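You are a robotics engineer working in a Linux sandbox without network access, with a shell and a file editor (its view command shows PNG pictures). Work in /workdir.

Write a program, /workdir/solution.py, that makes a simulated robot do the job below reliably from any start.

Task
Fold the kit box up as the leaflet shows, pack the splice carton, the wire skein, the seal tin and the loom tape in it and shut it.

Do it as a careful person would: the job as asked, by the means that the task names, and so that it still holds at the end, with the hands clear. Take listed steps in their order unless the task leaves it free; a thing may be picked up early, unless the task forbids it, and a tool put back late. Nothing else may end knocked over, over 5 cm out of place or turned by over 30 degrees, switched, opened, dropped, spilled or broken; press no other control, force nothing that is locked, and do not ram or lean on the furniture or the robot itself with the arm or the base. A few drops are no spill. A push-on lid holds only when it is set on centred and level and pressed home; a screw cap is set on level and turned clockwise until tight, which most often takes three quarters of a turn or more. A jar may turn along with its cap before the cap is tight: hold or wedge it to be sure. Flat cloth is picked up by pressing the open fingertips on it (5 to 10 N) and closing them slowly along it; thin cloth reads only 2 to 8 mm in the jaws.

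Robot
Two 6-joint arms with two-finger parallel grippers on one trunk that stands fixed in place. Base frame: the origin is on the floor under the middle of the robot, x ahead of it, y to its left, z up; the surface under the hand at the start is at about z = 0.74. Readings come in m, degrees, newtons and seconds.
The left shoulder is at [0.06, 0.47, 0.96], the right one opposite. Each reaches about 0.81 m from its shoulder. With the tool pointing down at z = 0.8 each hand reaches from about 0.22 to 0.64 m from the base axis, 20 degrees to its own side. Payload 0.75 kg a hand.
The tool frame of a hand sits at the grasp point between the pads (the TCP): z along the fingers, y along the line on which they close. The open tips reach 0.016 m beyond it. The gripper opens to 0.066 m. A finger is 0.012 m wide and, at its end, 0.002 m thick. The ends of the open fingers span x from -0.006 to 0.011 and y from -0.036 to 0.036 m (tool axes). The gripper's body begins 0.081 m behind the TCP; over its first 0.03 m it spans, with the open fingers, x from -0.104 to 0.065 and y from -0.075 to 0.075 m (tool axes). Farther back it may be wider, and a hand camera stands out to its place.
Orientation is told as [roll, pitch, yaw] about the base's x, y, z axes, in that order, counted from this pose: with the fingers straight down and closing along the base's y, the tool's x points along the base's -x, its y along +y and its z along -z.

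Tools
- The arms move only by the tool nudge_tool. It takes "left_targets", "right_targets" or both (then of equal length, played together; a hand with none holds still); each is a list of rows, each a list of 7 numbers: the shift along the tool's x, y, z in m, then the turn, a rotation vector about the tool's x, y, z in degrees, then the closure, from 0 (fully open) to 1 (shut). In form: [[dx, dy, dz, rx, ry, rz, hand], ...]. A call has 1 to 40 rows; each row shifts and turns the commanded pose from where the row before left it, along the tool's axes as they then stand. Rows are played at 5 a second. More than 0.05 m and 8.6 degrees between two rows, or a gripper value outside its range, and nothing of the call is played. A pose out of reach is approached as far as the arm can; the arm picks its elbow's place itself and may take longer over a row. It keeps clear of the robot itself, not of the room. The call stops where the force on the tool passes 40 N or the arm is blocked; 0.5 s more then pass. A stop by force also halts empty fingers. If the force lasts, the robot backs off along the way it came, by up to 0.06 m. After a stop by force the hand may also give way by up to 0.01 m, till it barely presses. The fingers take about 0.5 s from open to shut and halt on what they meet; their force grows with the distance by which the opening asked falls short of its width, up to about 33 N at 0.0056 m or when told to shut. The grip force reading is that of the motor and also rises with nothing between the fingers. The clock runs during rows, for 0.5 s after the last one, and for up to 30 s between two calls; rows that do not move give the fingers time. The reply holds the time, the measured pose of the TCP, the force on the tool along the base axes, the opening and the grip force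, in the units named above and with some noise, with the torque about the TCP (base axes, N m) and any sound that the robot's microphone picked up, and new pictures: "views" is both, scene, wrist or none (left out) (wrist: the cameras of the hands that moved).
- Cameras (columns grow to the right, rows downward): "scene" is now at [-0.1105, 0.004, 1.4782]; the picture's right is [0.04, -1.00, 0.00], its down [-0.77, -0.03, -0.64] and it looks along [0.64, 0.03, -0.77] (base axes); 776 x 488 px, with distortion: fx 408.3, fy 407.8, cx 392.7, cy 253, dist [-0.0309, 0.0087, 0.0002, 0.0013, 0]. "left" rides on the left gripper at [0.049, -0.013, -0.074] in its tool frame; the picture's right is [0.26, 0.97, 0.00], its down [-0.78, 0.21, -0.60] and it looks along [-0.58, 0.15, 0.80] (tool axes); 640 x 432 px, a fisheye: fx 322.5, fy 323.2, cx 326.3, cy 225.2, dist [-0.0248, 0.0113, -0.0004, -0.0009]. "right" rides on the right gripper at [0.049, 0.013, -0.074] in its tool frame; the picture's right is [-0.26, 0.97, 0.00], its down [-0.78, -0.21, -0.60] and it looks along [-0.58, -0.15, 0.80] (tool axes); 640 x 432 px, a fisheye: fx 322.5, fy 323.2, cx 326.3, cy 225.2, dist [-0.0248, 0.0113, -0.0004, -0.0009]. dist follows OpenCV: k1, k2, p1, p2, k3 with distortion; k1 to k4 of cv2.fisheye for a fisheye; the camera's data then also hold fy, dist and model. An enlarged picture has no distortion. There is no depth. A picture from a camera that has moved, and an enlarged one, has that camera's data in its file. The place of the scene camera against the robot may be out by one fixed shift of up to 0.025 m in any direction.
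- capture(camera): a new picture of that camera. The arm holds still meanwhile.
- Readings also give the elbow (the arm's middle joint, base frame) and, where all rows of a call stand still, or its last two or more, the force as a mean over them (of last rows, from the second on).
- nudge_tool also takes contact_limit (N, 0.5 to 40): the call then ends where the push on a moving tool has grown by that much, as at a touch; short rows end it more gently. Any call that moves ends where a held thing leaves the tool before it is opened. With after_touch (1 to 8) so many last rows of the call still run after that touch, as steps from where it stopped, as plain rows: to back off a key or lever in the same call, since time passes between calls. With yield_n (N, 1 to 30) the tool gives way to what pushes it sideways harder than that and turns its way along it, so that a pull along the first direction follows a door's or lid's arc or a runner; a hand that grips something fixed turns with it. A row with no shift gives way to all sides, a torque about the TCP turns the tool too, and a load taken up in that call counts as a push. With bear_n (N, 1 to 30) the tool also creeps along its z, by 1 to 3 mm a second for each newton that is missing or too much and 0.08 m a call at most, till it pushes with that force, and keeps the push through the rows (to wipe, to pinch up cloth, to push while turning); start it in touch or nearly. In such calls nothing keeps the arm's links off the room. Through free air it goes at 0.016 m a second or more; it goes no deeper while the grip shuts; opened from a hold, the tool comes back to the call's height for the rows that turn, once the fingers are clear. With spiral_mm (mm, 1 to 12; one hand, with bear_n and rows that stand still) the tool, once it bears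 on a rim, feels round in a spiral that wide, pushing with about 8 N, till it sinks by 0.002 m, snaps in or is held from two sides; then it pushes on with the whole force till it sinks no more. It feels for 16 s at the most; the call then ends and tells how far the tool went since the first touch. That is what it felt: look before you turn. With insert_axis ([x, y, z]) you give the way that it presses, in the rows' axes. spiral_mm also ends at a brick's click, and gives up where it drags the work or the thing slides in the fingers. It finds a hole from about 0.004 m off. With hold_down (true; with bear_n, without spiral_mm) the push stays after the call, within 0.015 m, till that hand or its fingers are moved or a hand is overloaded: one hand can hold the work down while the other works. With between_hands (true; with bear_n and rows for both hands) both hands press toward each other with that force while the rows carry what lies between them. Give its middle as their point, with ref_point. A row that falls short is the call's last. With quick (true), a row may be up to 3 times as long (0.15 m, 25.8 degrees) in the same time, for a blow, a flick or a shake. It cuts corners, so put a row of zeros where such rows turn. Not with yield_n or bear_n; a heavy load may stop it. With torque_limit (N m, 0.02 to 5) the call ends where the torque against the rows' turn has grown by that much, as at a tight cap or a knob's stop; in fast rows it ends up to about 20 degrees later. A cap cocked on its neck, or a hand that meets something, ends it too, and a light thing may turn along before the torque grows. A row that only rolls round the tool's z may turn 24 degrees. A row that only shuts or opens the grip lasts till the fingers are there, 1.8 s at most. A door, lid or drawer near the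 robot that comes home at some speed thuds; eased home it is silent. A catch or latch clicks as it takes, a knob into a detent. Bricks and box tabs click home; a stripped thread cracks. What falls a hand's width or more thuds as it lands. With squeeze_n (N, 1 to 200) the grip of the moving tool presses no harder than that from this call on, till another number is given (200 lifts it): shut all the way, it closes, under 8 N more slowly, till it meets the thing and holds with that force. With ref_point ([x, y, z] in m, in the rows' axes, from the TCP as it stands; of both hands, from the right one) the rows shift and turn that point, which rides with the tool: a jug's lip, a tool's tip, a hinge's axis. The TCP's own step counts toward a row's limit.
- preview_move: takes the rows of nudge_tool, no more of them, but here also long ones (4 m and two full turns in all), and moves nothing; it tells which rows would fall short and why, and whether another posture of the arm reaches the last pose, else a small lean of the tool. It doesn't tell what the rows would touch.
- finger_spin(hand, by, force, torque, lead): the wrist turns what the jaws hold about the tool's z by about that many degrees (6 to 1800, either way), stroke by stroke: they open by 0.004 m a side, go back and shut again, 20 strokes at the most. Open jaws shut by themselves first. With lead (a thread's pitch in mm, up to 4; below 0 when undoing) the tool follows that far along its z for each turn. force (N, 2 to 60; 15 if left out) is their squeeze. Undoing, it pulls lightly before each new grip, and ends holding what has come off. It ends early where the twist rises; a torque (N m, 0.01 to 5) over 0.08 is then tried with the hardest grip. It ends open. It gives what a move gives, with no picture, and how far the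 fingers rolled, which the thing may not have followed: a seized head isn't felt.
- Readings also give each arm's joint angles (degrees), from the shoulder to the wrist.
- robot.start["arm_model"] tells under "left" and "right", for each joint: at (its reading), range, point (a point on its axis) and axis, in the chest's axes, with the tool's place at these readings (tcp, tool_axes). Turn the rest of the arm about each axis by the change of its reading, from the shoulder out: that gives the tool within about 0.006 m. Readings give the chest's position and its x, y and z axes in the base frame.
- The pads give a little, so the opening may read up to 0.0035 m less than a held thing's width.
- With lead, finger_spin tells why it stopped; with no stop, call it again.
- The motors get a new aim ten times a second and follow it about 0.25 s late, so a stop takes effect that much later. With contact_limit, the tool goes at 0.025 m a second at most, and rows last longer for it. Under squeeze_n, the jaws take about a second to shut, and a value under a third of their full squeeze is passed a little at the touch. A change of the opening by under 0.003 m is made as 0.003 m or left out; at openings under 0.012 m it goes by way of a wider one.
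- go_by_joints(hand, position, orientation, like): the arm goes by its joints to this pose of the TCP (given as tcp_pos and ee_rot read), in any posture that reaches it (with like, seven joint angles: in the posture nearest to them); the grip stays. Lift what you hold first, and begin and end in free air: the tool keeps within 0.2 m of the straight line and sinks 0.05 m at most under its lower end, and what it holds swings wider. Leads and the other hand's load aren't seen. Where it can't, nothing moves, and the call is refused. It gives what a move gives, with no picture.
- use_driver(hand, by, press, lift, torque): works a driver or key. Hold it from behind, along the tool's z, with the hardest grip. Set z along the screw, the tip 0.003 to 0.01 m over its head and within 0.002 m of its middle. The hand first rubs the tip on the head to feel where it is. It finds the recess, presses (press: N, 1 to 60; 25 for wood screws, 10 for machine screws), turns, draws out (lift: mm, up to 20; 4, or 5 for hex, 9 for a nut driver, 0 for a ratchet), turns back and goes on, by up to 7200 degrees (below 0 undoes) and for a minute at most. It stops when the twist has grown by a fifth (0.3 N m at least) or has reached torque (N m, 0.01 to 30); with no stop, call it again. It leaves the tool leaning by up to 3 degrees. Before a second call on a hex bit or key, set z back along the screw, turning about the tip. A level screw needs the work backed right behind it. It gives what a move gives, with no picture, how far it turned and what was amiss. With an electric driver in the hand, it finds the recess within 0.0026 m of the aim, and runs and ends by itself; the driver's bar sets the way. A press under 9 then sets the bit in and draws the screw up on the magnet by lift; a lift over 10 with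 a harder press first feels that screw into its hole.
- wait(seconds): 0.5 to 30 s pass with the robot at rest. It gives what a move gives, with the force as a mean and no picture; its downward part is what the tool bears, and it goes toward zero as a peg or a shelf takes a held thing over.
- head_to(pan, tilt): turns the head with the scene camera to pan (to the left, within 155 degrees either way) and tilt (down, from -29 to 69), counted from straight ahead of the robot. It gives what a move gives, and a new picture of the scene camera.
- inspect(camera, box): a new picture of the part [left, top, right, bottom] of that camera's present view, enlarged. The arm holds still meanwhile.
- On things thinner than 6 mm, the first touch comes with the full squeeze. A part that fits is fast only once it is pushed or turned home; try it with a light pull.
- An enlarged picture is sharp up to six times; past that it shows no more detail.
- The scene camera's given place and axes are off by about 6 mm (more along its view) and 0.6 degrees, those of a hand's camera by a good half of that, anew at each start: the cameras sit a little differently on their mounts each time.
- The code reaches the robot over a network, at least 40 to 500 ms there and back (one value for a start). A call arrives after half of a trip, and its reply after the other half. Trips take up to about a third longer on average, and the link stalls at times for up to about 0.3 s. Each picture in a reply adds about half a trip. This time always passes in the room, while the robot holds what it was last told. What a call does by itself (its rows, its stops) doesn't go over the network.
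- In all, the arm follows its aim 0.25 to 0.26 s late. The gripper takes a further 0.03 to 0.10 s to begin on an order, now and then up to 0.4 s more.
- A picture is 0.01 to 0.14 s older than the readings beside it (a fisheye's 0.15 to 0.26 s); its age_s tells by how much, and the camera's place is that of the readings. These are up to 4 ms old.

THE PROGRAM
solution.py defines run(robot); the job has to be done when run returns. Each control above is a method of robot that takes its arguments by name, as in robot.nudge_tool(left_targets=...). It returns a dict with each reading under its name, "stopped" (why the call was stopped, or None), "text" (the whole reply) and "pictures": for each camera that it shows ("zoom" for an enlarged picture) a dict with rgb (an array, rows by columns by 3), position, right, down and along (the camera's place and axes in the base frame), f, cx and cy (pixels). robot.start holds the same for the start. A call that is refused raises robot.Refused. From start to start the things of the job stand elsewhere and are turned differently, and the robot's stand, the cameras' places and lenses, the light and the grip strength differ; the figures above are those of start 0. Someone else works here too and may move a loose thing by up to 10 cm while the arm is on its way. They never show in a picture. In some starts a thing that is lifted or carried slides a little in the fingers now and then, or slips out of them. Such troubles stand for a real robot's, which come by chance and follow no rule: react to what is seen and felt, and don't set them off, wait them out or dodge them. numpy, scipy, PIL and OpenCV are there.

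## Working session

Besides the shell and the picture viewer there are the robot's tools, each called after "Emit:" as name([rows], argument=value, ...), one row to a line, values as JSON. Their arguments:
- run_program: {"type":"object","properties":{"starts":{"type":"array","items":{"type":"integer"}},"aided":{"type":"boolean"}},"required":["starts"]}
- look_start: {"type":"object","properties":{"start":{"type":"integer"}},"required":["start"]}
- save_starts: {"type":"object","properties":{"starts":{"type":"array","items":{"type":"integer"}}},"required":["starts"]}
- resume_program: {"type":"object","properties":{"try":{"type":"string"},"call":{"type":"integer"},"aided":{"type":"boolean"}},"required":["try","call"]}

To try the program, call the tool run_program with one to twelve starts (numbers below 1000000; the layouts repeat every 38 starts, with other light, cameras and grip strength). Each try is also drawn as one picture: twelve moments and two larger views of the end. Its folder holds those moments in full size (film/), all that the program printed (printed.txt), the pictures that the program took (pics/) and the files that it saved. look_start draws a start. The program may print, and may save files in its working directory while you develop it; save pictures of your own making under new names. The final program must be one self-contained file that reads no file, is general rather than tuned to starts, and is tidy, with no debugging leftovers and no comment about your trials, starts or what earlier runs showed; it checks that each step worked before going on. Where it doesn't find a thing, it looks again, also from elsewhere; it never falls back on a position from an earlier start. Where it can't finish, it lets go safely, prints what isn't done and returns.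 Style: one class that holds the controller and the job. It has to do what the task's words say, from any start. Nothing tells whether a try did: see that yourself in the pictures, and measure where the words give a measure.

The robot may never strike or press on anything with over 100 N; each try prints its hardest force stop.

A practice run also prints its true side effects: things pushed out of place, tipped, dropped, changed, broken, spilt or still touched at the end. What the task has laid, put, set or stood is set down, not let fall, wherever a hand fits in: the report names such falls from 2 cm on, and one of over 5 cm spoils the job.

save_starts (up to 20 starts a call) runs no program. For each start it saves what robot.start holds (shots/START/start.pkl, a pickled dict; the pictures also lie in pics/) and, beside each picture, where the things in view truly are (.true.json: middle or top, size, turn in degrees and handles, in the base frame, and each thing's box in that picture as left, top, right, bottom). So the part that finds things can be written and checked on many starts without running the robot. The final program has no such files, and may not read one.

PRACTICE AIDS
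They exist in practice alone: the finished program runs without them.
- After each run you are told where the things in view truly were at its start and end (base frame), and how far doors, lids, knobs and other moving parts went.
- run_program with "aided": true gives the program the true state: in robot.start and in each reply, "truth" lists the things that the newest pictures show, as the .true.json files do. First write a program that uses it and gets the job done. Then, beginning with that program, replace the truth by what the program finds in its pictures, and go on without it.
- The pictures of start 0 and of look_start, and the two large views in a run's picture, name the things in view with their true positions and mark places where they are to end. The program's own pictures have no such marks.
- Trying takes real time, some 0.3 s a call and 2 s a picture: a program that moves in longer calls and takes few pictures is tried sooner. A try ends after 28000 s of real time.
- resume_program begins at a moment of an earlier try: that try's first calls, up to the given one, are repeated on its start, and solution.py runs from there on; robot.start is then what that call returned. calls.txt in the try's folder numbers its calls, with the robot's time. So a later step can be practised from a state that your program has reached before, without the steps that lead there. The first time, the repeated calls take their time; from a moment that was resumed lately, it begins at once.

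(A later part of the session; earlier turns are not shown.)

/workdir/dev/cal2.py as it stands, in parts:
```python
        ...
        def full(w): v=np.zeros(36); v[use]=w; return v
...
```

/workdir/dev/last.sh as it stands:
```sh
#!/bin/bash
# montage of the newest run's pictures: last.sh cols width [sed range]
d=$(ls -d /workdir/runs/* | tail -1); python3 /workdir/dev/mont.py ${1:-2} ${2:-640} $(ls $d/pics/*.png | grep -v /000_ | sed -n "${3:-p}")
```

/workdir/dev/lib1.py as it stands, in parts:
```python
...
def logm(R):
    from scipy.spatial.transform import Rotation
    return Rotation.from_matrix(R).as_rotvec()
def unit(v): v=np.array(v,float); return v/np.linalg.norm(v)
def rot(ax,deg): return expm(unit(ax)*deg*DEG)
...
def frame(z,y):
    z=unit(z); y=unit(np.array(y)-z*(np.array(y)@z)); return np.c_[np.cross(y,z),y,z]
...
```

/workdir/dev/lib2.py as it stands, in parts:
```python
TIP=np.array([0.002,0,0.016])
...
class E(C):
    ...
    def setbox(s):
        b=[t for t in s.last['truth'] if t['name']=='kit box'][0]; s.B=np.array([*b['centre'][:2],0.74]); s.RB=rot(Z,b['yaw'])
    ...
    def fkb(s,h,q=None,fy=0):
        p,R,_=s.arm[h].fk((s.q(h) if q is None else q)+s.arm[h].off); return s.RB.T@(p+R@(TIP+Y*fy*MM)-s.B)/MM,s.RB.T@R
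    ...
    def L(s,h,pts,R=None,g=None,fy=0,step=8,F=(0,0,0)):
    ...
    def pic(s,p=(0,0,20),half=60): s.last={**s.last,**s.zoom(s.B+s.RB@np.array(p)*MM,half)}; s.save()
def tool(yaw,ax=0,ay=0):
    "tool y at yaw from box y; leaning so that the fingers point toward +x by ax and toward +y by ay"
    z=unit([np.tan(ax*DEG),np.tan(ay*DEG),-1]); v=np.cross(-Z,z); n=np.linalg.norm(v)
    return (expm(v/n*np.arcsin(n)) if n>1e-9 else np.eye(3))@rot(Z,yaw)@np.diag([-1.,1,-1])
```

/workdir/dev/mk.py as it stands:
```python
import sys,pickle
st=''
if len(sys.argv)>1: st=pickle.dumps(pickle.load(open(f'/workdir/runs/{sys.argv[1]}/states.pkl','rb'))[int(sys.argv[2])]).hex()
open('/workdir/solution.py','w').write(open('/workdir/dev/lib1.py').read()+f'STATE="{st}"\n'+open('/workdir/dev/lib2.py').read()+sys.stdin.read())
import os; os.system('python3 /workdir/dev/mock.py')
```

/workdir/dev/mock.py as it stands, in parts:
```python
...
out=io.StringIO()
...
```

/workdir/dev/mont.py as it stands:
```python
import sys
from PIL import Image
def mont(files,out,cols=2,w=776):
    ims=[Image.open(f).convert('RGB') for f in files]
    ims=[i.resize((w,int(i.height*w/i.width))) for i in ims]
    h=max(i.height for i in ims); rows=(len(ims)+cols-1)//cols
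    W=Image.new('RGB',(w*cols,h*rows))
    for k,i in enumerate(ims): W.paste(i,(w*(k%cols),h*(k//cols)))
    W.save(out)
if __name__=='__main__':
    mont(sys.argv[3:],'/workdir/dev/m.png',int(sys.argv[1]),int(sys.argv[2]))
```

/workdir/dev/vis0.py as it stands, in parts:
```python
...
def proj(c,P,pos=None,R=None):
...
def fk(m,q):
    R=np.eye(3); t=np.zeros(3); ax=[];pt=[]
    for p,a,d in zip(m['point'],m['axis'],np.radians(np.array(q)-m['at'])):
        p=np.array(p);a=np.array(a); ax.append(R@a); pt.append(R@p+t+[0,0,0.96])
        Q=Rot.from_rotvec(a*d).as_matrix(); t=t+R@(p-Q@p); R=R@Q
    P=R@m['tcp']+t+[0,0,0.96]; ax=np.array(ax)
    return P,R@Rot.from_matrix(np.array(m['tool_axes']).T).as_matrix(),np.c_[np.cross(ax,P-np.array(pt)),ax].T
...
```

View /workdir/dev/m.png

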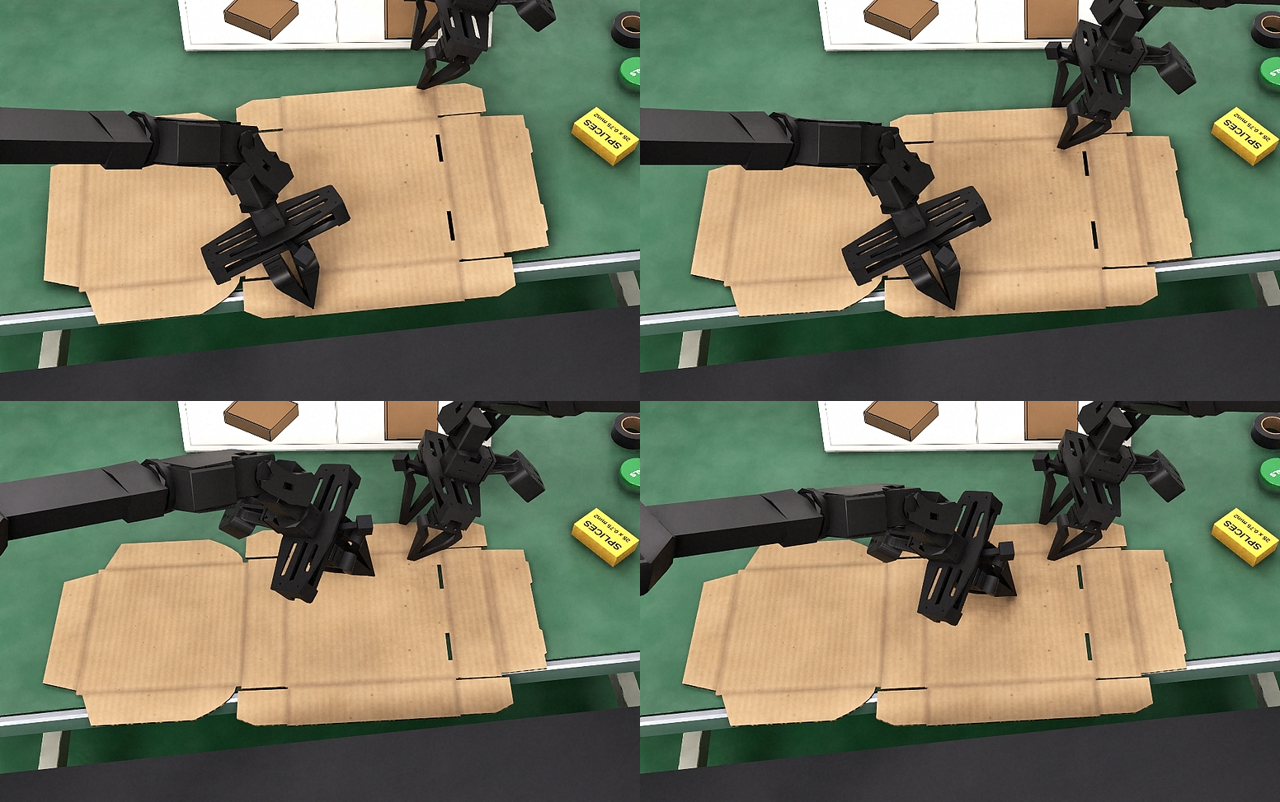

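View /workdir/runs/020_start23/film.png

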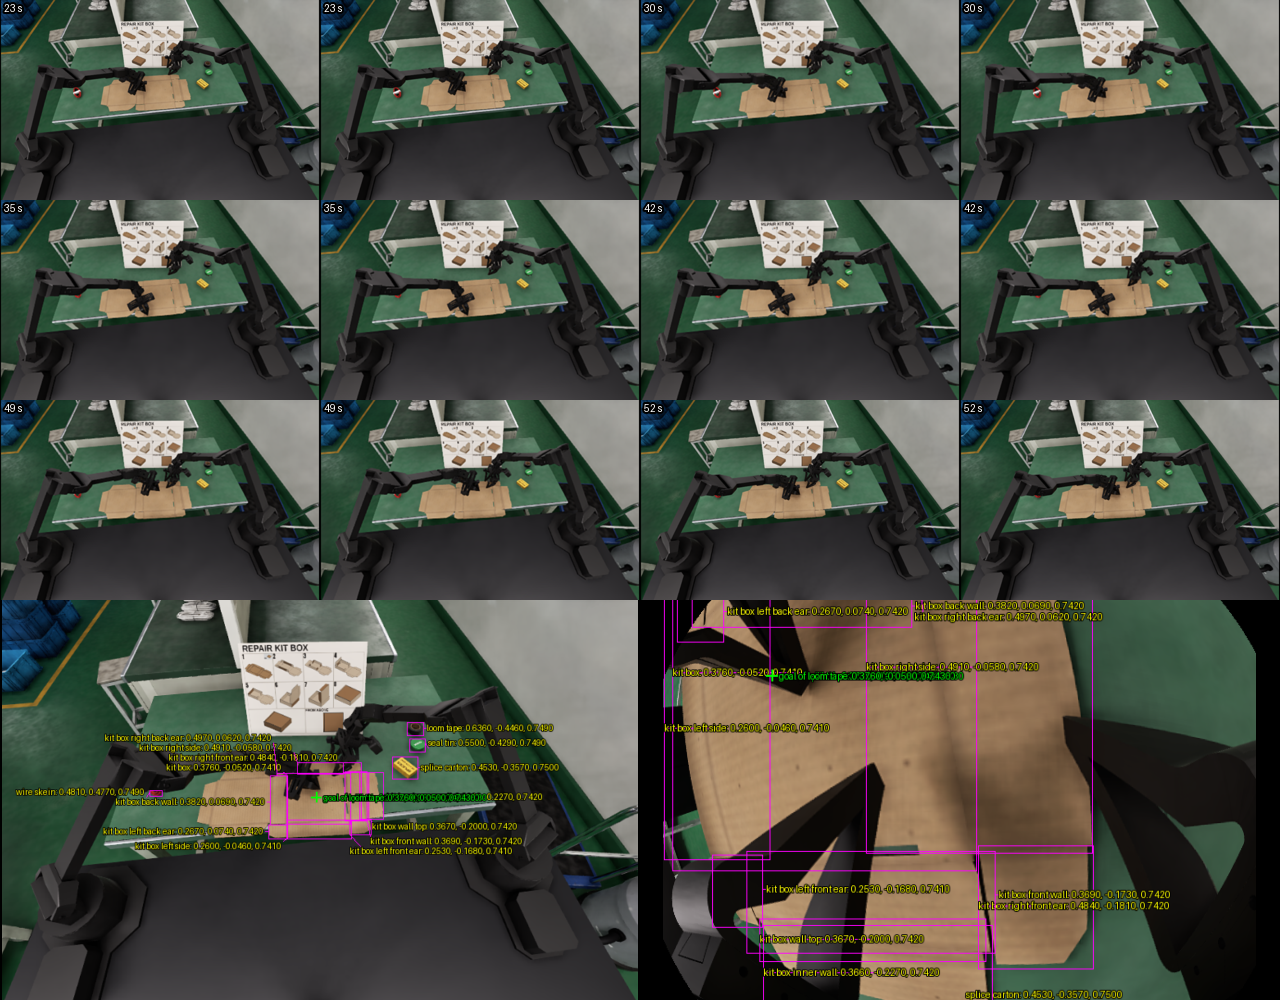

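```bash
cd /workdir; cat dev/layouts.py | head -40; python3 - <<'E'
import json,numpy as np
P=json.load(open('dev/true_pose.json'))
for i,p in enumerate(P):
    t={k['name']:k for k in json.load(open(f'shots/{i}/pics/000_scene.true.json'))['things']}
    print(i,'%.2f %.2f %4.0f'%(p[0],p[1],np.degrees(p[2])),*['%s(%.2f %.2f)'%(n[0]+n[-1],*t[n]['centre'][:2]) for n in ('splice carton','wire skein','seal tin','loom tape') if n in t])
E
```

```text
import json,glob,pickle
names=set()
for s in range(38):
    th={}
    for c in ['scene','left','right']:
        for t in json.load(open(f'shots/{s}/pics/000_{c}.true.json'))['things']: th[t['name']]=t
    names|=set(th)
    d=pickle.load(open(f'shots/{s}/start.pkl','rb'))
    b=th['kit box']
    print(s,'box',b['centre'],b['size'],b['yaw'],'in',th.get('kit box inside',{}).get('size'),'|',*[(n[:4],th[n]['centre'][:2],th[n]['yaw']) if n in th else (n,None) for n in ['splice carton','wire skein','seal tin','loom tape']])
    print('     ',[th[n]['size'] for n in ['splice carton','wire skein','seal tin','loom tape'] if n in th], d['chest position'],d['chest axes'][0], d['left_tcp_pos'],d['right_tcp_pos'],d['head pan, tilt'],d['pictures']['scene']['position'])
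print(names)
0 0.47 -0.01   16 sn(0.56 -0.30) wn(0.34 0.52) sn(0.52 -0.40) le(0.30 -0.29)
1 0.43 -0.12    4 sn(0.47 -0.45) wn(0.56 0.28) sn(0.32 -0.42) le(0.41 -0.36)
2 0.38 -0.01   19 sn(0.30 -0.30) wn(0.50 0.33) sn(0.54 -0.26) le(0.54 -0.38)
3 0.38 -0.07    2 sn(0.49 -0.40) wn(0.47 0.42) sn(0.52 -0.30) le(0.26 -0.34)
4 0.39 -0.07  -20 sn(0.33 -0.35) wn(0.42 0.39) sn(0.54 -0.40) le(0.33 -0.52)
5 0.37 -0.06  -22 sn(0.53 -0.29) wn(0.40 0.42) sn(0.44 -0.32) le(0.34 -0.37)
6 0.51 0.01  -12 sn(0.52 -0.40) wn(0.41 0.43) sn(0.51 -0.29) le(0.43 -0.37)
7 0.48 0.15  167 sn(0.59 -0.21) wn(0.40 0.41) sn(0.53 -0.34) le(0.36 -0.28)
8 0.50 -0.04    1 sn(0.65 -0.24) wn(0.60 0.38) sn(0.54 -0.47) le(0.49 -0.35)
9 0.43 -0.09    8 sn(0.37 -0.50) wn(0.35 0.42) sn(0.48 -0.39) le(0.61 -0.32)
10 0.45 -0.13    6 sn(0.38 -0.42) wn(0.41 0.37) sn(0.69 -0.35) le(0.58 -0.48)
11 0.35 0.06  141 sn(0.28 -0.33) wn(0.30 0.38) sn(0.47 -0.37) le(0.54 -0.23)
12 0.45 -0.14   -1 sn(0.44 -0.49) wn(0.34 0.31) sn(0.62 -0.46) le(0.61 -0.38)
13 0.45 -0.08   13 sn(0.42 -0.41) wn(0.43 0.37) sn(0.64 -0.41) le(0.34 -0.31)
14 0.40 -0.09    3 sn(0.58 -0.27) wn(0.46 0.38) sn(0.54 -0.37) le(0.46 -0.43)
15 0.42 -0.20   13 sn(0.52 -0.48) wn(0.36 0.30) sn(0.63 -0.23) le(0.38 -0.61)
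16 0.41 -0.06   -1 sn(0.36 -0.31) wn(0.54 0.41) sn(0.59 -0.26) le(0.36 -0.40)
17 0.47 -0.06    7 sn(0.68 -0.19) wn(0.58 0.32) sn(0.49 -0.38) le(0.36 -0.32)
18 0.45 0.00   -9 sn(0.60 -0.21) wn(0.41 0.45) sn(0.48 -0.32) le(0.35 -0.43)
19 0.44 -0.06   -8 sn(0.52 -0.43) wn(0.41 0.42) sn(0.35 -0.32) le(0.52 -0.31)
20 0.36 0.01   20 sn(0.35 -0.43) wn(0.36 0.45) sn(0.29 -0.22) le(0.52 -0.26)
21 0.33 -0.16  -28 sn(0.49 -0.35) wn(0.54 0.31) sn(0.53 -0.44) le(0.34 -0.42)
22 0.36 -0.13  -11 sn(0.29 -0.41) wn(0.65 0.49) sn(0.45 -0.37) le(0.55 -0.25)
23 0.43 -0.06   -1 sn(0.45 -0.36) wn(0.48 0.48) sn(0.55 -0.43) le(0.64 -0.45)
24 0.42 -0.06    7 sn(0.32 -0.40) wn(0.56 0.47) sn(0.50 -0.42) le(0.57 -0.30)
25 0.43 -0.18   -7 sn(0.63 -0.27) wn(0.55 0.34) sn(0.59 -0.54) le(0.56 -0.42)
26 0.36 -0.10    3 sn(0.52 -0.45) wn(0.40 0.38) sn(0.58 -0.36) le(0.31 -0.40)
27 0.38 -0.00   -2 sn(0.58 -0.22) wn(0.52 0.45) sn(0.39 -0.44) le(0.48 -0.25)
28 0.44 -0.15    1 sn(0.61 -0.23) wn(0.45 0.33) sn(0.41 -0.51) le(0.56 -0.41)
29 0.38 -0.17   33 sn(0.42 -0.51) wn(0.44 0.32) sn(0.32 -0.43) le(0.53 -0.46)
30 0.33 -0.11   -5 sn(0.37 -0.44) wn(0.29 0.32) sn(0.55 -0.26) le(0.51 -0.52)
31 0.45 -0.02   -8 sn(0.64 -0.12) wn(0.50 0.43) sn(0.45 -0.29) le(0.57 -0.32)
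32 0.39 -0.13   -1 sn(0.56 -0.49) wn(0.47 0.32) sn(0.58 -0.33) le(0.46 -0.40)
33 0.43 -0.06   24 sn(0.56 -0.38) wn(0.49 0.37) sn(0.68 -0.26) le(0.38 -0.31)
34 0.37 -0.18  -15 sn(0.41 -0.58) wn(0.41 0.28) sn(0.61 -0.37) le(0.41 -0.47)
35 0.44 -0.11   -4 sn(0.51 -0.42) wn(0.31 0.32) sn(0.42 -0.50) le(0.35 -0.40)
36 0.38 -0.08   -6 sn(0.53 -0.39) wn(0.52 0.44) sn(0.65 -0.50) le(0.38 -0.34)
37 0.39 0.01   18 sn(0.52 -0.35) wn(0.38 0.45) sn(0.45 -0.26) le(0.30 -0.23)
```

```bash
cd /workdir; cat > dev/rect.py <<'E'
import sys,pickle,json; sys.path.insert(0,'/workdir/dev')
from vis0 import *
xs=np.arange(0.85,0.10,-0.004); ys=np.arange(0.75,-0.80,-0.004)
G=np.stack([*np.meshgrid(xs,ys,indexing='ij'),np.full((len(xs),len(ys)),0.74)],-1).reshape(-1,3)
ims=[]; P=json.load(open('dev/true_pose.json')); out=[]
for s in range(38):
    c=pickle.load(open(f'shots/{s}/start.pkl','rb'))['pictures']['scene']
    u=proj(c,G).reshape(len(xs),len(ys),2).astype('f4'); im=cv2.remap(c['rgb'],u[...,0],u[...,1],cv2.INTER_LINEAR)
    f=im.astype(float); b=f[...,2]; ridge=np.clip(b[2:-2]-np.maximum(b[:-4],b[4:]),0,40)[:,60:-60].mean(1)*(xs[2:-2]<0.4)
    out.append('%d:%.3f(%.0f,%.2f)'%(s,xs[2+ridge.argmax()],ridge.max(),P[s][0]-xs[2+ridge.argmax()]))
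    cv2.putText(im,str(s),(5,20),0,0.7,(255,255,0),2); ims.append(im)
print(*out)
ims+=[ims[0]*0]*2
cv2.imwrite('dev/m.png',np.vstack([np.hstack(ims[i:i+5]) for i in range(0,40,5)])[...,::-1])
E
python3 dev/rect.py; python3 dev/mk.py 017_start23 7 <<'E'
def run(robot):
    c=E(robot); l,r=H
    if not hasattr(robot,'arm') or 1:
      p0,R0,_=c.arm[l].fk(c.cmd[l])
      for name,R in [('v0',tool(0,0,0)),('v90',tool(90,0,0)),('m30',tool(0,-30,0)),('m50',tool(0,-50,0)),('m70',tool(0,-70,0)),('p20',tool(0,20,0))]:
        res=[]
        for z in (0.70,0.74,0.78,0.82,0.86):
            lo,hi=0.05,0.33
            for i in range(6):
                x=(lo+hi)/2; p1=np.array([0.33,0.05,z])-R@TIP; 
                t=robot.preview_move(left_targets=[[*map(float,R0.T@(p1-p0)),*map(float,logm(R0.T@R)/DEG),1],[*map(float,R.T@[x-0.33,0,0]),0,0,0,1]])['text']
                if 'body' in t: lo=x
                else: hi=x
            res.append(round(hi,3))
        print(name,res)
      print(t[:300])
E
```

```text
0:0.230(31,0.24) 1:0.230(40,0.20) 2:0.234(24,0.15) 3:0.290(2,0.09) 4:0.230(23,0.16) 5:0.346(1,0.03) 6:0.326(28,0.18) 7:0.262(37,0.22) 8:0.266(40,0.24) 9:0.218(39,0.21) 10:0.274(37,0.18) 11:0.306(2,0.05) 12:0.210(35,0.24) 13:0.278(35,0.17) 14:0.286(18,0.11) 15:0.218(22,0.20) 16:0.274(25,0.13) 17:0.282(34,0.19) 18:0.238(36,0.21) 19:0.278(38,0.16) 20:0.318(2,0.04) 21:0.338(1,-0.01) 22:0.226(29,0.13) 23:0.278(39,0.15) 24:0.242(39,0.18) 25:0.230(37,0.20) 26:0.230(24,0.13) 27:0.238(19,0.15) 28:0.222(40,0.22) 29:0.238(23,0.15) 30:0.286(1,0.04) 31:0.278(38,0.17) 32:0.274(23,0.12) 33:0.294(25,0.13) 34:0.230(28,0.14) 35:0.226(38,0.21) 36:0.254(32,0.13) 37:0.234(24,0.16)
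mock ok
```

Emit:
resume_program(try="runs/017_start23", call=7, aided=true)

```text
start 23: the program ran to its end; ended at 46 s after 180 calls; force stops 0; side effects: none; picture: runs/021_start23/film.png
truly, at the start (base frame, m): kit box middle [0.432, -0.057, 0.741], turned -1.0 degrees; splice carton middle [0.453, -0.357, 0.75], turned 33.0 degrees; kit box inside top [0.432, -0.056, 0.743], turned -1.0 degrees; wire skein middle [0.481, 0.477, 0.749], turned 26.0 degrees; seal tin middle [0.55, -0.429, 0.749], turned 114.0 degrees; loom tape middle [0.636, -0.446, 0.749], turned 163.0 degrees; kit box left back ear middle [0.319, 0.066, 0.741], turned to 0.0 degrees (shut 90.0, open 0.0); kit box back wall middle [0.435, 0.063, 0.741], turned to -0.0 degrees (shut 90.0, open 0.0); kit box left side middle [0.316, -0.054, 0.741], turned to 0.0 degrees (shut 90.0, open 0.0); kit box inner wall middle [0.427, -0.232, 0.741], turned to 0.0 degrees (shut 90.0, open 0.0); kit box left lid wing middle [0.332, 0.185, 0.741], turned to 0.0 degrees (shut 90.0, open 0.0); kit box wall top middle [0.428, -0.206, 0.741], turned to -0.0 degrees (shut 90.0, open 0.0); kit box lid middle [0.438, 0.179, 0.741], turned to 0.0 degrees (shut 90.0, open 0.0); kit box left front ear middle [0.313, -0.177, 0.741], turned to -0.0 degrees (shut 90.0, open 0.0); kit box front wall middle [0.429, -0.178, 0.741], turned to -0.0 degrees (shut 90.0, open 0.0); kit box right back ear middle [0.55, 0.06, 0.741], turned to 0.0 degrees (shut 90.0, open 0.0)
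truly, at the end (base frame, m): kit box middle [0.414, -0.055, 0.741], turned -1.0 degrees; splice carton middle [0.453, -0.357, 0.75], turned 33.0 degrees; kit box inside top [0.414, -0.054, 0.743], turned -1.0 degrees; wire skein middle [0.481, 0.477, 0.749], turned 26.0 degrees; seal tin middle [0.55, -0.429, 0.749], turned 114.0 degrees; loom tape middle [0.636, -0.446, 0.749], turned 163.0 degrees; kit box back wall middle [0.417, 0.065, 0.741], turned to 0.0 degrees (shut 90.0, open 0.0); kit box right front ear middle [0.527, -0.18, 0.742], turned to 0.0 degrees (shut 90.0, open 0.0); kit box right side middle [0.53, -0.058, 0.742], turned to 0.0 degrees (shut 90.0, open 0.0); kit box left back ear middle [0.301, 0.067, 0.742], turned to 0.0 degrees (shut 90.0, open 0.0); kit box right back ear middle [0.532, 0.062, 0.742], turned to 0.0 degrees (shut 90.0, open 0.0); kit box left side middle [0.299, -0.053, 0.742], turned to 0.0 degrees (shut 90.0, open 0.0); kit box lid middle [0.419, 0.181, 0.741], turned to -0.0 degrees (shut 90.0, open 0.0); kit box front wall middle [0.412, -0.176, 0.742], turned to 0.0 degrees (shut 90.0, open 0.0); kit box wall top middle [0.411, -0.204, 0.742], turned to -0.0 degrees (shut 90.0, open 0.0); kit box left lid wing middle [0.313, 0.186, 0.742], turned to 0.0 degrees (shut 90.0, open 0.0)
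truly, parts that move: kit box left back ear turns from 90 (shut) to 0 (open) degrees: 0 at the start, 0 to 0 on the way, 0 at the end; kit box back wall turns from 90 (shut) to 0 (open) degrees: -0 at the start, -0 to -0 on the way, 0 at the end; kit box left side turns from 90 (shut) to 0 (open) degrees: 0 at the start, 0 to 0 on the way, 0 at the end; kit box inner wall turns from 90 (shut) to 0 (open) degrees: 0 at the start, 0 to 0 on the way, 0 at the end; kit box left lid wing turns from 90 (shut) to 0 (open) degrees: 0 at the start, 0 to 0 on the way, 0 at the end; kit box wall top turns from 90 (shut) to 0 (open) degrees: -0 at the start, -0 to -0 on the way, -0 at the end; kit box lid turns from 90 (shut) to 0 (open) degrees: 0 at the start, 0 to 0 on the way, -0 at the end; kit box left front ear turns from 90 (shut) to 0 (open) degrees: -0 at the start, -0 to -0 on the way, -0 at the end
v0 [0.238, 0.229, 0.19, 0.181, 0.054]
v90 [0.247, 0.247, 0.194, 0.181, 0.054]
m30 [0.177, 0.168, 0.177, 0.181, 0.054]
m50 [0.054, 0.054, 0.054, 0.177, 0.054]
m70 [0.054, 0.054, 0.054, 0.054, 0.054]
p20 [0.264, 0.264, 0.216, 0.186, 0.054]
every row is in reach
```

View /workdir/dev/m.png

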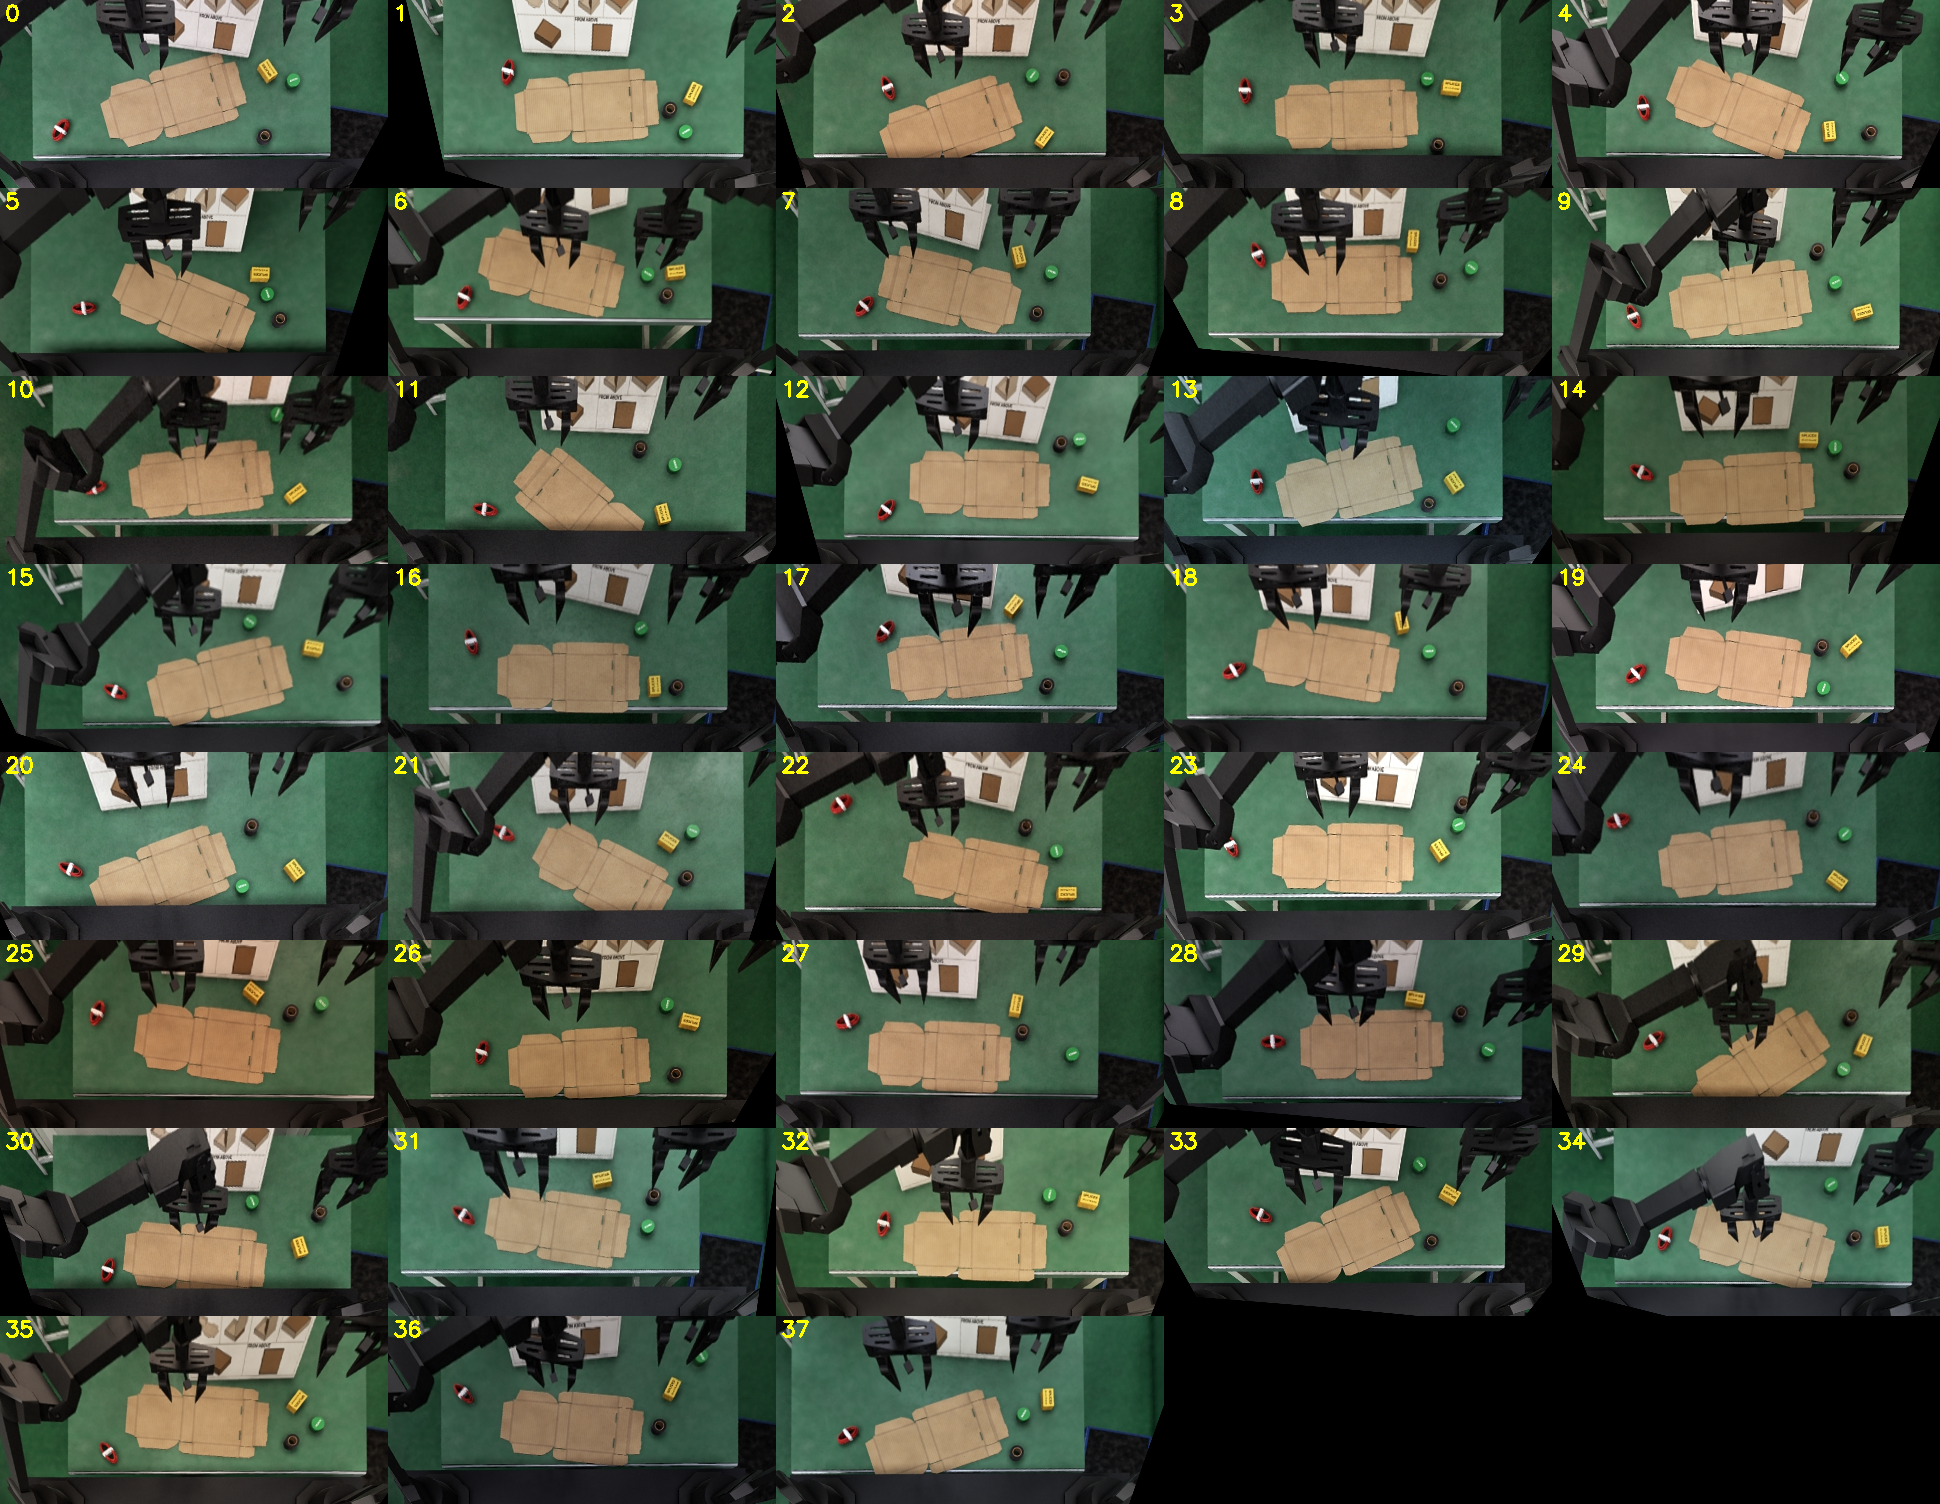

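```bash
cd /workdir; python3 dev/mk.py 017_start23 7 <<'E'
def run(robot):
    import io,contextlib
    c=E(robot); l,r=H
    def do(*a,**k):
        with contextlib.redirect_stdout(io.StringIO()): c.do('',*a,**k)
    def ang(): return ([t['now'] for t in c.last['truth'] if t['name']=='kit box right side']+[-9])[0]
    c.setbox(); y=-55; fy=33
    do(1,left=c.L(l,[[-20,-45,20],[-20,-45,8]],tool(60,5,-30)))
    do(0,left=c.L(l,[[-20,-45,2]]*2,F=[[0,0,0],[0,0,-17]]))
    for ax,ay in [(20,0),(8,0),(8,20),(-5,20),(-15,35),(-30,45)]:
        RR=tool(-90,ax,ay) if ay<30 else rot(Y,-ax)@rot(X,ay)@tool(-90)
        c.setbox()
        for z in (25,12): do(1,right=c.L(r,[147,y,z],RR if ax<10 else tool(-90,0,20),fy=fy),fy=fy)
        if ax>=8: continue
        do(0,right=c.L(r,[146,y,4],RR,fy=fy,F=[0,0,-1]),fy=fy); z0=c.fkb(r,fy=fy)[0][2]
        do(0,right=c.L(r,[142,y,z0],fy=fy,F=[-5,0,-1]),fy=fy)
        p0=c.fkb(r,fy=fy)[0]; out=[]; N=8
        do(0,right=c.L(r,p0,fy=fy,F=[-N,0,-1]),left=c.L(l,c.fkb(l,c.goal[l])[0],F=[4,0,-17]),fy=fy)
        p0=c.fkb(r,fy=fy)[0]
        for i in range(9):
            p=c.fkb(r,fy=fy)[0]
            do(0,right=c.L(r,[p[0],p0[1],p0[2]+2*i+2],fy=fy,F=[-N,0,0]),fy=fy); out.append('%.1f/%.1f'%(48*np.sin(ang()*DEG),c.fkb(r,fy=fy)[0][2]-p0[2]))
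            if ang()>10 or c.fkb(r,fy=fy)[0][0]<128: break
        print(ax,ay,p0,*out); out=[]; p=c.fkb(r,c.goal[r],fy=fy)[0]
        if ang()>3:
            for i in range(2): c.last=robot.wait(seconds=4); c.n+=1; do(0,right=c.L(r,p,fy=fy,F=[-N,0,0]),fy=fy); out.append('w %.1f/%.1f'%(48*np.sin(ang()*DEG),c.fkb(r,fy=fy)[0][2]-p0[2]))
        while ang()>3 and N>-4:
            N-=2; do(0,right=c.L(r,p,fy=fy,F=[-N,0,0]),fy=fy); out.append('N%d %.1f/%.1f %s'%(N,48*np.sin(ang()*DEG),c.fkb(r,fy=fy)[0][2]-p0[2],np.round(c.last['right_wrist_force']).astype(int)))
        print('   ',*out)
        p=c.fkb(r,fy=fy)[0]
        do(0,right=c.L(r,[p+[0,0,15],[150,y,30]],fy=fy),left=c.L(l,c.fkb(l,c.goal[l])[0],F=[0,0,-17]),fy=fy)
E
```

```text
mock okWARN 25 right [ 24.  66.  46.  37.  73. 106.]
WARN 30 right [ 20.  76.  28.  49.  89. 116.]
WARN 31 right [ 20.  78.  26.  49.  89. 116.]
WARN 32 right [ 20.  79.  27.  48.  88. 115.]
WARN 33 right [ 23.  77.  31.  49.  87. 113.]
WARN 34 right [ 27.  72.  40.  50.  83. 111.]
WARN 35 right [ 31.  67.  50.  52.  76. 109.]
WARN 36 right [ 20.  77.  24.  48.  91. 118.]
```

Emit:
resume_program(try="runs/017_start23", call=7, aided=true)

```text
start 23: the program ran to its end; ended at 120 s after 66 calls; force stops 0; side effects: rk box is still touched; picture: runs/022_start23/film.png
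truly, at the start (base frame, m): kit box middle [0.432, -0.057, 0.741], turned -1.0 degrees; splice carton middle [0.453, -0.357, 0.75], turned 33.0 degrees; kit box inside top [0.432, -0.056, 0.743], turned -1.0 degrees; wire skein middle [0.481, 0.477, 0.749], turned 26.0 degrees; seal tin middle [0.55, -0.429, 0.749], turned 114.0 degrees; loom tape middle [0.636, -0.446, 0.749], turned 163.0 degrees; kit box left back ear middle [0.319, 0.066, 0.741], turned to 0.0 degrees (shut 90.0, open 0.0); kit box back wall middle [0.435, 0.063, 0.741], turned to -0.0 degrees (shut 90.0, open 0.0); kit box left side middle [0.316, -0.054, 0.741], turned to 0.0 degrees (shut 90.0, open 0.0); kit box inner wall middle [0.427, -0.232, 0.741], turned to 0.0 degrees (shut 90.0, open 0.0); kit box left lid wing middle [0.332, 0.185, 0.741], turned to 0.0 degrees (shut 90.0, open 0.0); kit box wall top middle [0.428, -0.206, 0.741], turned to -0.0 degrees (shut 90.0, open 0.0); kit box lid middle [0.438, 0.179, 0.741], turned to 0.0 degrees (shut 90.0, open 0.0); kit box left front ear middle [0.313, -0.177, 0.741], turned to -0.0 degrees (shut 90.0, open 0.0); kit box front wall middle [0.429, -0.178, 0.741], turned to -0.0 degrees (shut 90.0, open 0.0); kit box right back ear middle [0.55, 0.06, 0.741], turned to 0.0 degrees (shut 90.0, open 0.0)
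truly, at the end (base frame, m): kit box middle [0.409, -0.057, 0.741], turned -4.0 degrees; splice carton middle [0.453, -0.357, 0.75], turned 33.0 degrees; kit box inside top [0.409, -0.056, 0.743], turned -4.0 degrees; wire skein middle [0.481, 0.477, 0.749], turned 26.0 degrees; seal tin middle [0.55, -0.429, 0.749], turned 114.0 degrees; loom tape middle [0.636, -0.446, 0.749], turned 163.0 degrees; kit box right front ear middle [0.516, -0.187, 0.742], turned to 0.0 degrees (shut 90.0, open 0.0); kit box right side middle [0.525, -0.065, 0.741], turned to 0.0 degrees (shut 90.0, open 0.0); kit box front wall middle [0.401, -0.178, 0.742], turned to 0.0 degrees (shut 90.0, open 0.0); kit box left side middle [0.294, -0.05, 0.742], turned to 0.0 degrees (shut 90.0, open 0.0); kit box wall top middle [0.399, -0.205, 0.742], turned to -0.0 degrees (shut 90.0, open 0.0); kit box left front ear middle [0.286, -0.172, 0.742], turned to 0.0 degrees (shut 90.0, open 0.0); kit box inner wall middle [0.398, -0.232, 0.742], turned to -0.0 degrees (shut 90.0, open 0.0); kit box back wall middle [0.417, 0.063, 0.741], turned to 0.0 degrees (shut 90.0, open 0.0); kit box left back ear middle [0.302, 0.07, 0.742], turned to 0.0 degrees (shut 90.0, open 0.0); kit box right back ear middle [0.532, 0.055, 0.742], turned to 0.0 degrees (shut 90.0, open 0.0)
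truly, parts that move: kit box left back ear turns from 90 (shut) to 0 (open) degrees: 0 at the start, 0 to 0 on the way, 0 at the end; kit box back wall turns from 90 (shut) to 0 (open) degrees: -0 at the start, -0 to -0 on the way, 0 at the end; kit box left side turns from 90 (shut) to 0 (open) degrees: 0 at the start, 0 to 0 on the way, 0 at the end; kit box inner wall turns from 90 (shut) to 0 (open) degrees: 0 at the start, 0 to 0 on the way, -0 at the end; kit box left lid wing turns from 90 (shut) to 0 (open) degrees: 0 at the start, 0 to 0 on the way, 0 at the end; kit box wall top turns from 90 (shut) to 0 (open) degrees: -0 at the start, -0 to -0 on the way, -0 at the end; kit box lid turns from 90 (shut) to 0 (open) degrees: 0 at the start, 0 to 0 on the way, -0 at the end; kit box left front ear turns from 90 (shut) to 0 (open) degrees: -0 at the start, -0 to -0 on the way, 0 at the end
-5 20 [142.6 -57.8   4. ] 0.0/0.0 0.1/-0.1 1.8/1.6 4.0/3.7 4.7/4.5 7.3/7.1 8.1/7.9 9.9/9.5
    w 10.5/10.0 w 11.0/10.7 N6 0.0/12.9 [-2 -1  0]
-15 35 [143.1 -55.4   6. ] 0.0/-0.1 0.0/-0.2 0.0/-0.1 2.8/2.6 4.1/3.8 5.1/4.8 7.8/7.7 8.9/8.7
    w 9.7/9.5 w 10.3/10.1 N6 0.0/12.4 [-1  2 -1]
-30 45 [145.  -55.4   7.9] 0.0/-0.2 0.0/-0.1 1.3/1.3 3.3/2.9 3.5/3.0 5.8/5.4 7.2/6.8 8.9/8.5
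    w 9.2/8.8 w 9.8/9.5 N6 10.1/9.7 [ 7 -1 -4] N4 0.0/10.3 [ 2  1 -1]
```

```bash
cd /workdir; python3 dev/mk.py 018_start23 11 <<'E'
def run(robot):
    c=E(robot); l,r=H
    fy=-33; x=114
    c.do('up',1,left=c.L(l,[[60,20,15],[40,0,15],[40,0,8]],tool(60,10,-35)))
    c.do('press',0,left=c.L(l,[[40,0,2]]*2,F=[[0,0,0],[0,0,-15]]))
    c.setbox()
    def F(a,n,t): return [0,n*np.cos(a*DEG)+t*np.sin(a*DEG),-n*np.sin(a*DEG)+t*np.cos(a*DEG)]
    c.do('down',0,right=c.L(r,[x,-158,4],fy=fy,F=[0,0,-1]),fy=fy); z0=c.fkb(r,fy=fy)[0][2]
    c.do('in',0,right=c.L(r,[x,-150,z0],fy=fy,F=[0,5,-1]),fy=fy); p0=c.fkb(r,fy=fy)[0]
    arc=lambda a,rad=59.3:[x,p0[1]+59.3-rad*np.cos(a*DEG),p0[2]+rad*np.sin(a*DEG)]
    for a in (8,16,24,32,40,48,56):
        c.do(f'lift{a}',0,right=c.L(r,arc(a),fy=fy,F=F(a,5,min(1,a/15))),fy=fy)
    c.do('back',0,right=c.L(r,[arc(56),arc(52,75),arc(35,85)],fy=fy),fy=fy)
    e=c.ang['FEf']; c.setbox()
    if e<10: return
    e=42
    def pose(s,e,rad,b):
        Rs=rot(Y,-s); d=np.array([0,-np.cos(e*DEG),np.sin(e*DEG)]); n=Rs@[0,np.sin(e*DEG),np.cos(e*DEG)]
        p=np.array([91.5,0,1.4])+Rs@(np.array([33,-93.2,0])+rad*d); b=np.array(b,float); b=unit(b-n*(b@n))
        return p,frame(-b,n)
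    p,R=pose(0,e,70,[-.2,-.3,1]); c.do('pre',1,right=c.L(r,p,R,0.55))
    p,R=pose(0,e,28,[-.2,-.3,1]); c.do('on',1,right=c.L(r,p,R,0.55))
    c.do('pinch',0,right=c.L(r,p,R,1),squeeze_n=15)
    c.pic((100,-100,20),45)
    for s in (15,30,50,70,90,110):
        p,R=pose(s,e,28,[-.2,-.3,1]); t=np.cross(p-[91.5,0,1.4],Y); c.do(f's{s}',0,right=c.L(r,p,R,1,F=200*t/(t@t)))
        if s in (50,110): c.pic((100,-100,20),45)
    p,R=pose(95,e,28,[-.2,-.3,1]); c.do('rel',0,right=c.L(r,p,R,1)); c.do('open',0,right=c.L(r,[p,p,p,p+[0,0,40]],R,0.5))
E
```

```text
6 q5=45 |  | [0 0 1] -1 0
22 lift56  r [ 98.1 -79.5  35.8] e[-16  17  -9] F[ 0 -1  0] g66 q5=46 |  | [0 0 1] -1 0
23 back  r [ 114.6 -134.    48.9] e[ 1 -1  4] F[ 0 -1  0] g66 q5=45 |  | [0 0 1] -1 0

['  File "/workdir/solution.py", line 141, in run'] KeyError('FEf')
```

Emit:
resume_program(try="runs/018_start23", call=11, aided=true)

```text
start 23: the program ran to its end; ended at 73 s after 26 calls; force stops 0; side effects: rk box is still touched; picture: runs/023_start23/film.png
truly, at the start (base frame, m): kit box middle [0.432, -0.057, 0.741], turned -1.0 degrees; splice carton middle [0.453, -0.357, 0.75], turned 33.0 degrees; kit box inside top [0.432, -0.056, 0.743], turned -1.0 degrees; wire skein middle [0.481, 0.477, 0.749], turned 26.0 degrees; seal tin middle [0.55, -0.429, 0.749], turned 114.0 degrees; loom tape middle [0.636, -0.446, 0.749], turned 163.0 degrees; kit box left back ear middle [0.319, 0.066, 0.741], turned to 0.0 degrees (shut 90.0, open 0.0); kit box back wall middle [0.435, 0.063, 0.741], turned to -0.0 degrees (shut 90.0, open 0.0); kit box left side middle [0.316, -0.054, 0.741], turned to 0.0 degrees (shut 90.0, open 0.0); kit box inner wall middle [0.427, -0.232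, 0.741], turned to 0.0 degrees (shut 90.0, open 0.0); kit box left lid wing middle [0.332, 0.185, 0.741], turned to 0.0 degrees (shut 90.0, open 0.0); kit box wall top middle [0.428, -0.206, 0.741], turned to -0.0 degrees (shut 90.0, open 0.0); kit box lid middle [0.438, 0.179, 0.741], turned to 0.0 degrees (shut 90.0, open 0.0); kit box left front ear middle [0.313, -0.177, 0.741], turned to -0.0 degrees (shut 90.0, open 0.0); kit box front wall middle [0.429, -0.178, 0.741], turned to -0.0 degrees (shut 90.0, open 0.0); kit box right back ear middle [0.55, 0.06, 0.741], turned to 0.0 degrees (shut 90.0, open 0.0)
truly, at the end (base frame, m): kit box middle [0.413, -0.052, 0.741], turned 0.0 degrees; splice carton middle [0.453, -0.357, 0.75], turned 33.0 degrees; kit box inside top [0.413, -0.05, 0.743], turned 0.0 degrees; wire skein middle [0.481, 0.477, 0.749], turned 26.0 degrees; seal tin middle [0.55, -0.429, 0.749], turned 114.0 degrees; loom tape middle [0.636, -0.446, 0.749], turned 163.0 degrees; kit box right side middle [0.529, -0.053, 0.741], turned to 0.0 degrees (shut 90.0, open 0.0); kit box right front ear middle [0.528, -0.175, 0.748], turned to 13.4 degrees (shut 90.0, open 0.0); kit box front wall middle [0.412, -0.173, 0.742], turned to 0.0 degrees (shut 90.0, open 0.0); kit box wall top middle [0.412, -0.2, 0.742], turned to -0.0 degrees (shut 90.0, open 0.0); kit box inner wall middle [0.412, -0.227, 0.742], turned to -0.0 degrees (shut 90.0, open 0.0); kit box back wall middle [0.414, 0.069, 0.741], turned to 0.0 degrees (shut 90.0, open 0.0); kit box right back ear middle [0.53, 0.067, 0.742], turned to 0.0 degrees (shut 90.0, open 0.0); kit box left side middle [0.298, -0.051, 0.742], turned to 0.0 degrees (shut 90.0, open 0.0); kit box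 left back ear middle [0.299, 0.069, 0.742], turned to 0.0 degrees (shut 90.0, open 0.0); kit box left front ear middle [0.297, -0.173, 0.742], turned to 0.0 degrees (shut 90.0, open 0.0)
truly, parts that move: kit box left back ear turns from 90 (shut) to 0 (open) degrees: 0 at the start, 0 to 0 on the way, 0 at the end; kit box back wall turns from 90 (shut) to 0 (open) degrees: -0 at the start, -0 to -0 on the way, 0 at the end; kit box left side turns from 90 (shut) to 0 (open) degrees: 0 at the start, 0 to 0 on the way, 0 at the end; kit box inner wall turns from 90 (shut) to 0 (open) degrees: 0 at the start, 0 to 0 on the way, -0 at the end; kit box left lid wing turns from 90 (shut) to 0 (open) degrees: 0 at the start, 0 to 0 on the way, 0 at the end; kit box wall top turns from 90 (shut) to 0 (open) degrees: -0 at the start, -0 to -0 on the way, -0 at the end; kit box lid turns from 90 (shut) to 0 (open) degrees: 0 at the start, 0 to 0 on the way, -0 at the end; kit box left front ear turns from 90 (shut) to 0 (open) degrees: -0 at the start, -0 to -0 on the way, 0 at the end
12 up  l [40.4 -0.1  7.9] e[0 0 0] F[-3  2  1] g0 q5=30 |  | [-1  2  2] -1 0
13 press  l [41.  -0.3  1.4] e[ 1  0 -1] F[ 3 -4 23] g0 q5=29 |  | [-1  2  1] -1 0
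14 down  r [ 114.4 -160.8    4.3] e[ 0 -3  0] F[-7 -4  6] g66 q5=37 |  | [0 0 1] -1 0
15 in  r [ 112.5 -150.2    4. ] e[-1  0  0] F[ -5 -10   3] g66 q5=37 |  | [-1  0  1] -1 0
16 lift8  r [ 112.7 -149.7    7.4] e[-1  0 -5] F[-1 -6 -2] g66 q5=38 | FEf=4 | [0 0 1] -1 0
17 lift16  r [ 114.2 -147.6   16. ] e[ 0  0 -4] F[ 0 -7 -1] g66 q5=39 | FEf=12 | [0 1 1] -1 0
18 lift24  r [ 114.  -144.5   26. ] e[ 0  1 -2] F[ 1 -6  0] g66 q5=40 | FEf=22 | [0 1 1] -1 0
19 lift32  r [ 114.  -141.5   32.7] e[ 0  0 -3] F[ 1 -6  1] g66 q5=41 | FEf=29 | [0 1 1] -1 0
20 lift40  r [ 114.  -137.5   38.7] e[ 0 -1 -3] F[ 0 -6  2] g66 q5=42 | FEf=36 | [0 1 1] -1 0
21 lift48  r [ 113.9 -133.2   44.3] e[ 0 -3 -4] F[ 2 -4  2] g66 q5=43 | FEf=43 | [0 1 1] -1 0
22 lift56  r [ 113.9 -126.9   50.2] e[ 0 -3 -3] F[-2 -8  6] g66 q5=43 | FEf=51 | [0 1 1] -1 0
23 back  r [ 113.  -160.6   48.1] e[-1  0 -5] F[ 4  2 -2] g66 q5=43 | FEf=22 | [0 1 1] -1 0
24 pre  r [ 126.9 -145.4   48.7] e[2 0 0] F[1 1 1] g30 q5=43 |  | [0 0 1] -1 0
25 on  r [ 124.7 -114.5   20.9] e[0 0 1] F[-3 -1  2] g30 q5=41 | FEf=3 | [0 0 1] 0 0
26 pinch  r [ 125.9 -114.4   20.5] e[1 0 0] F[-3  0  1] g17 q5=41 | FEf=10 | [0 0 1] 0 0
28 s15  r [ 110.4 -102.    30.2] e[-8 12  2] F[-3 -1  1] g0 q5=48 | FEf=13 | [0 0 1] 0 0
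29 s30  r [  96.9 -101.4   29.9] e[-14  13  -4] F[-2  0 -1] g0 q5=52 |  | [0 0 1] 0 0
30 s50  r [  82.  -101.5   29.8] e[-16  13  -9] F[ 1  0 -2] g0 q5=52 |  | [0 0 1] 0 0
32 s70  r [  66.5 -102.2   28.1] e[-19  12 -11] F[ 3  2 -2] g0 q5=45 |  | [0 0 1] 0 0
33 s90  r [  55.  -107.7   20.5] e[-18   6 -14] F[ 2  1 -2] g0 q5=34 |  | [0 0 1] 0 0
34 s110  r [  48.7 -112.2   15.7] e[-14   2 -10] F[1 0 1] g0 q5=29 |  | [0 0 1] 0 0
36 rel  r [  68.7 -115.8   27.6] e[-1 -2 -5] F[ 0 -1 -2] g0 q5=32 |  | [0 0 1] 0 0
37 open  r [  69.3 -114.6   69. ] e[-1 -1 -4] F[ 1  0 -1] g33 q5=37 |  | [0 0 1] 0 0
```

```bash
cd /workdir; dev/last.sh 3 520
```

```text
(no output)
```

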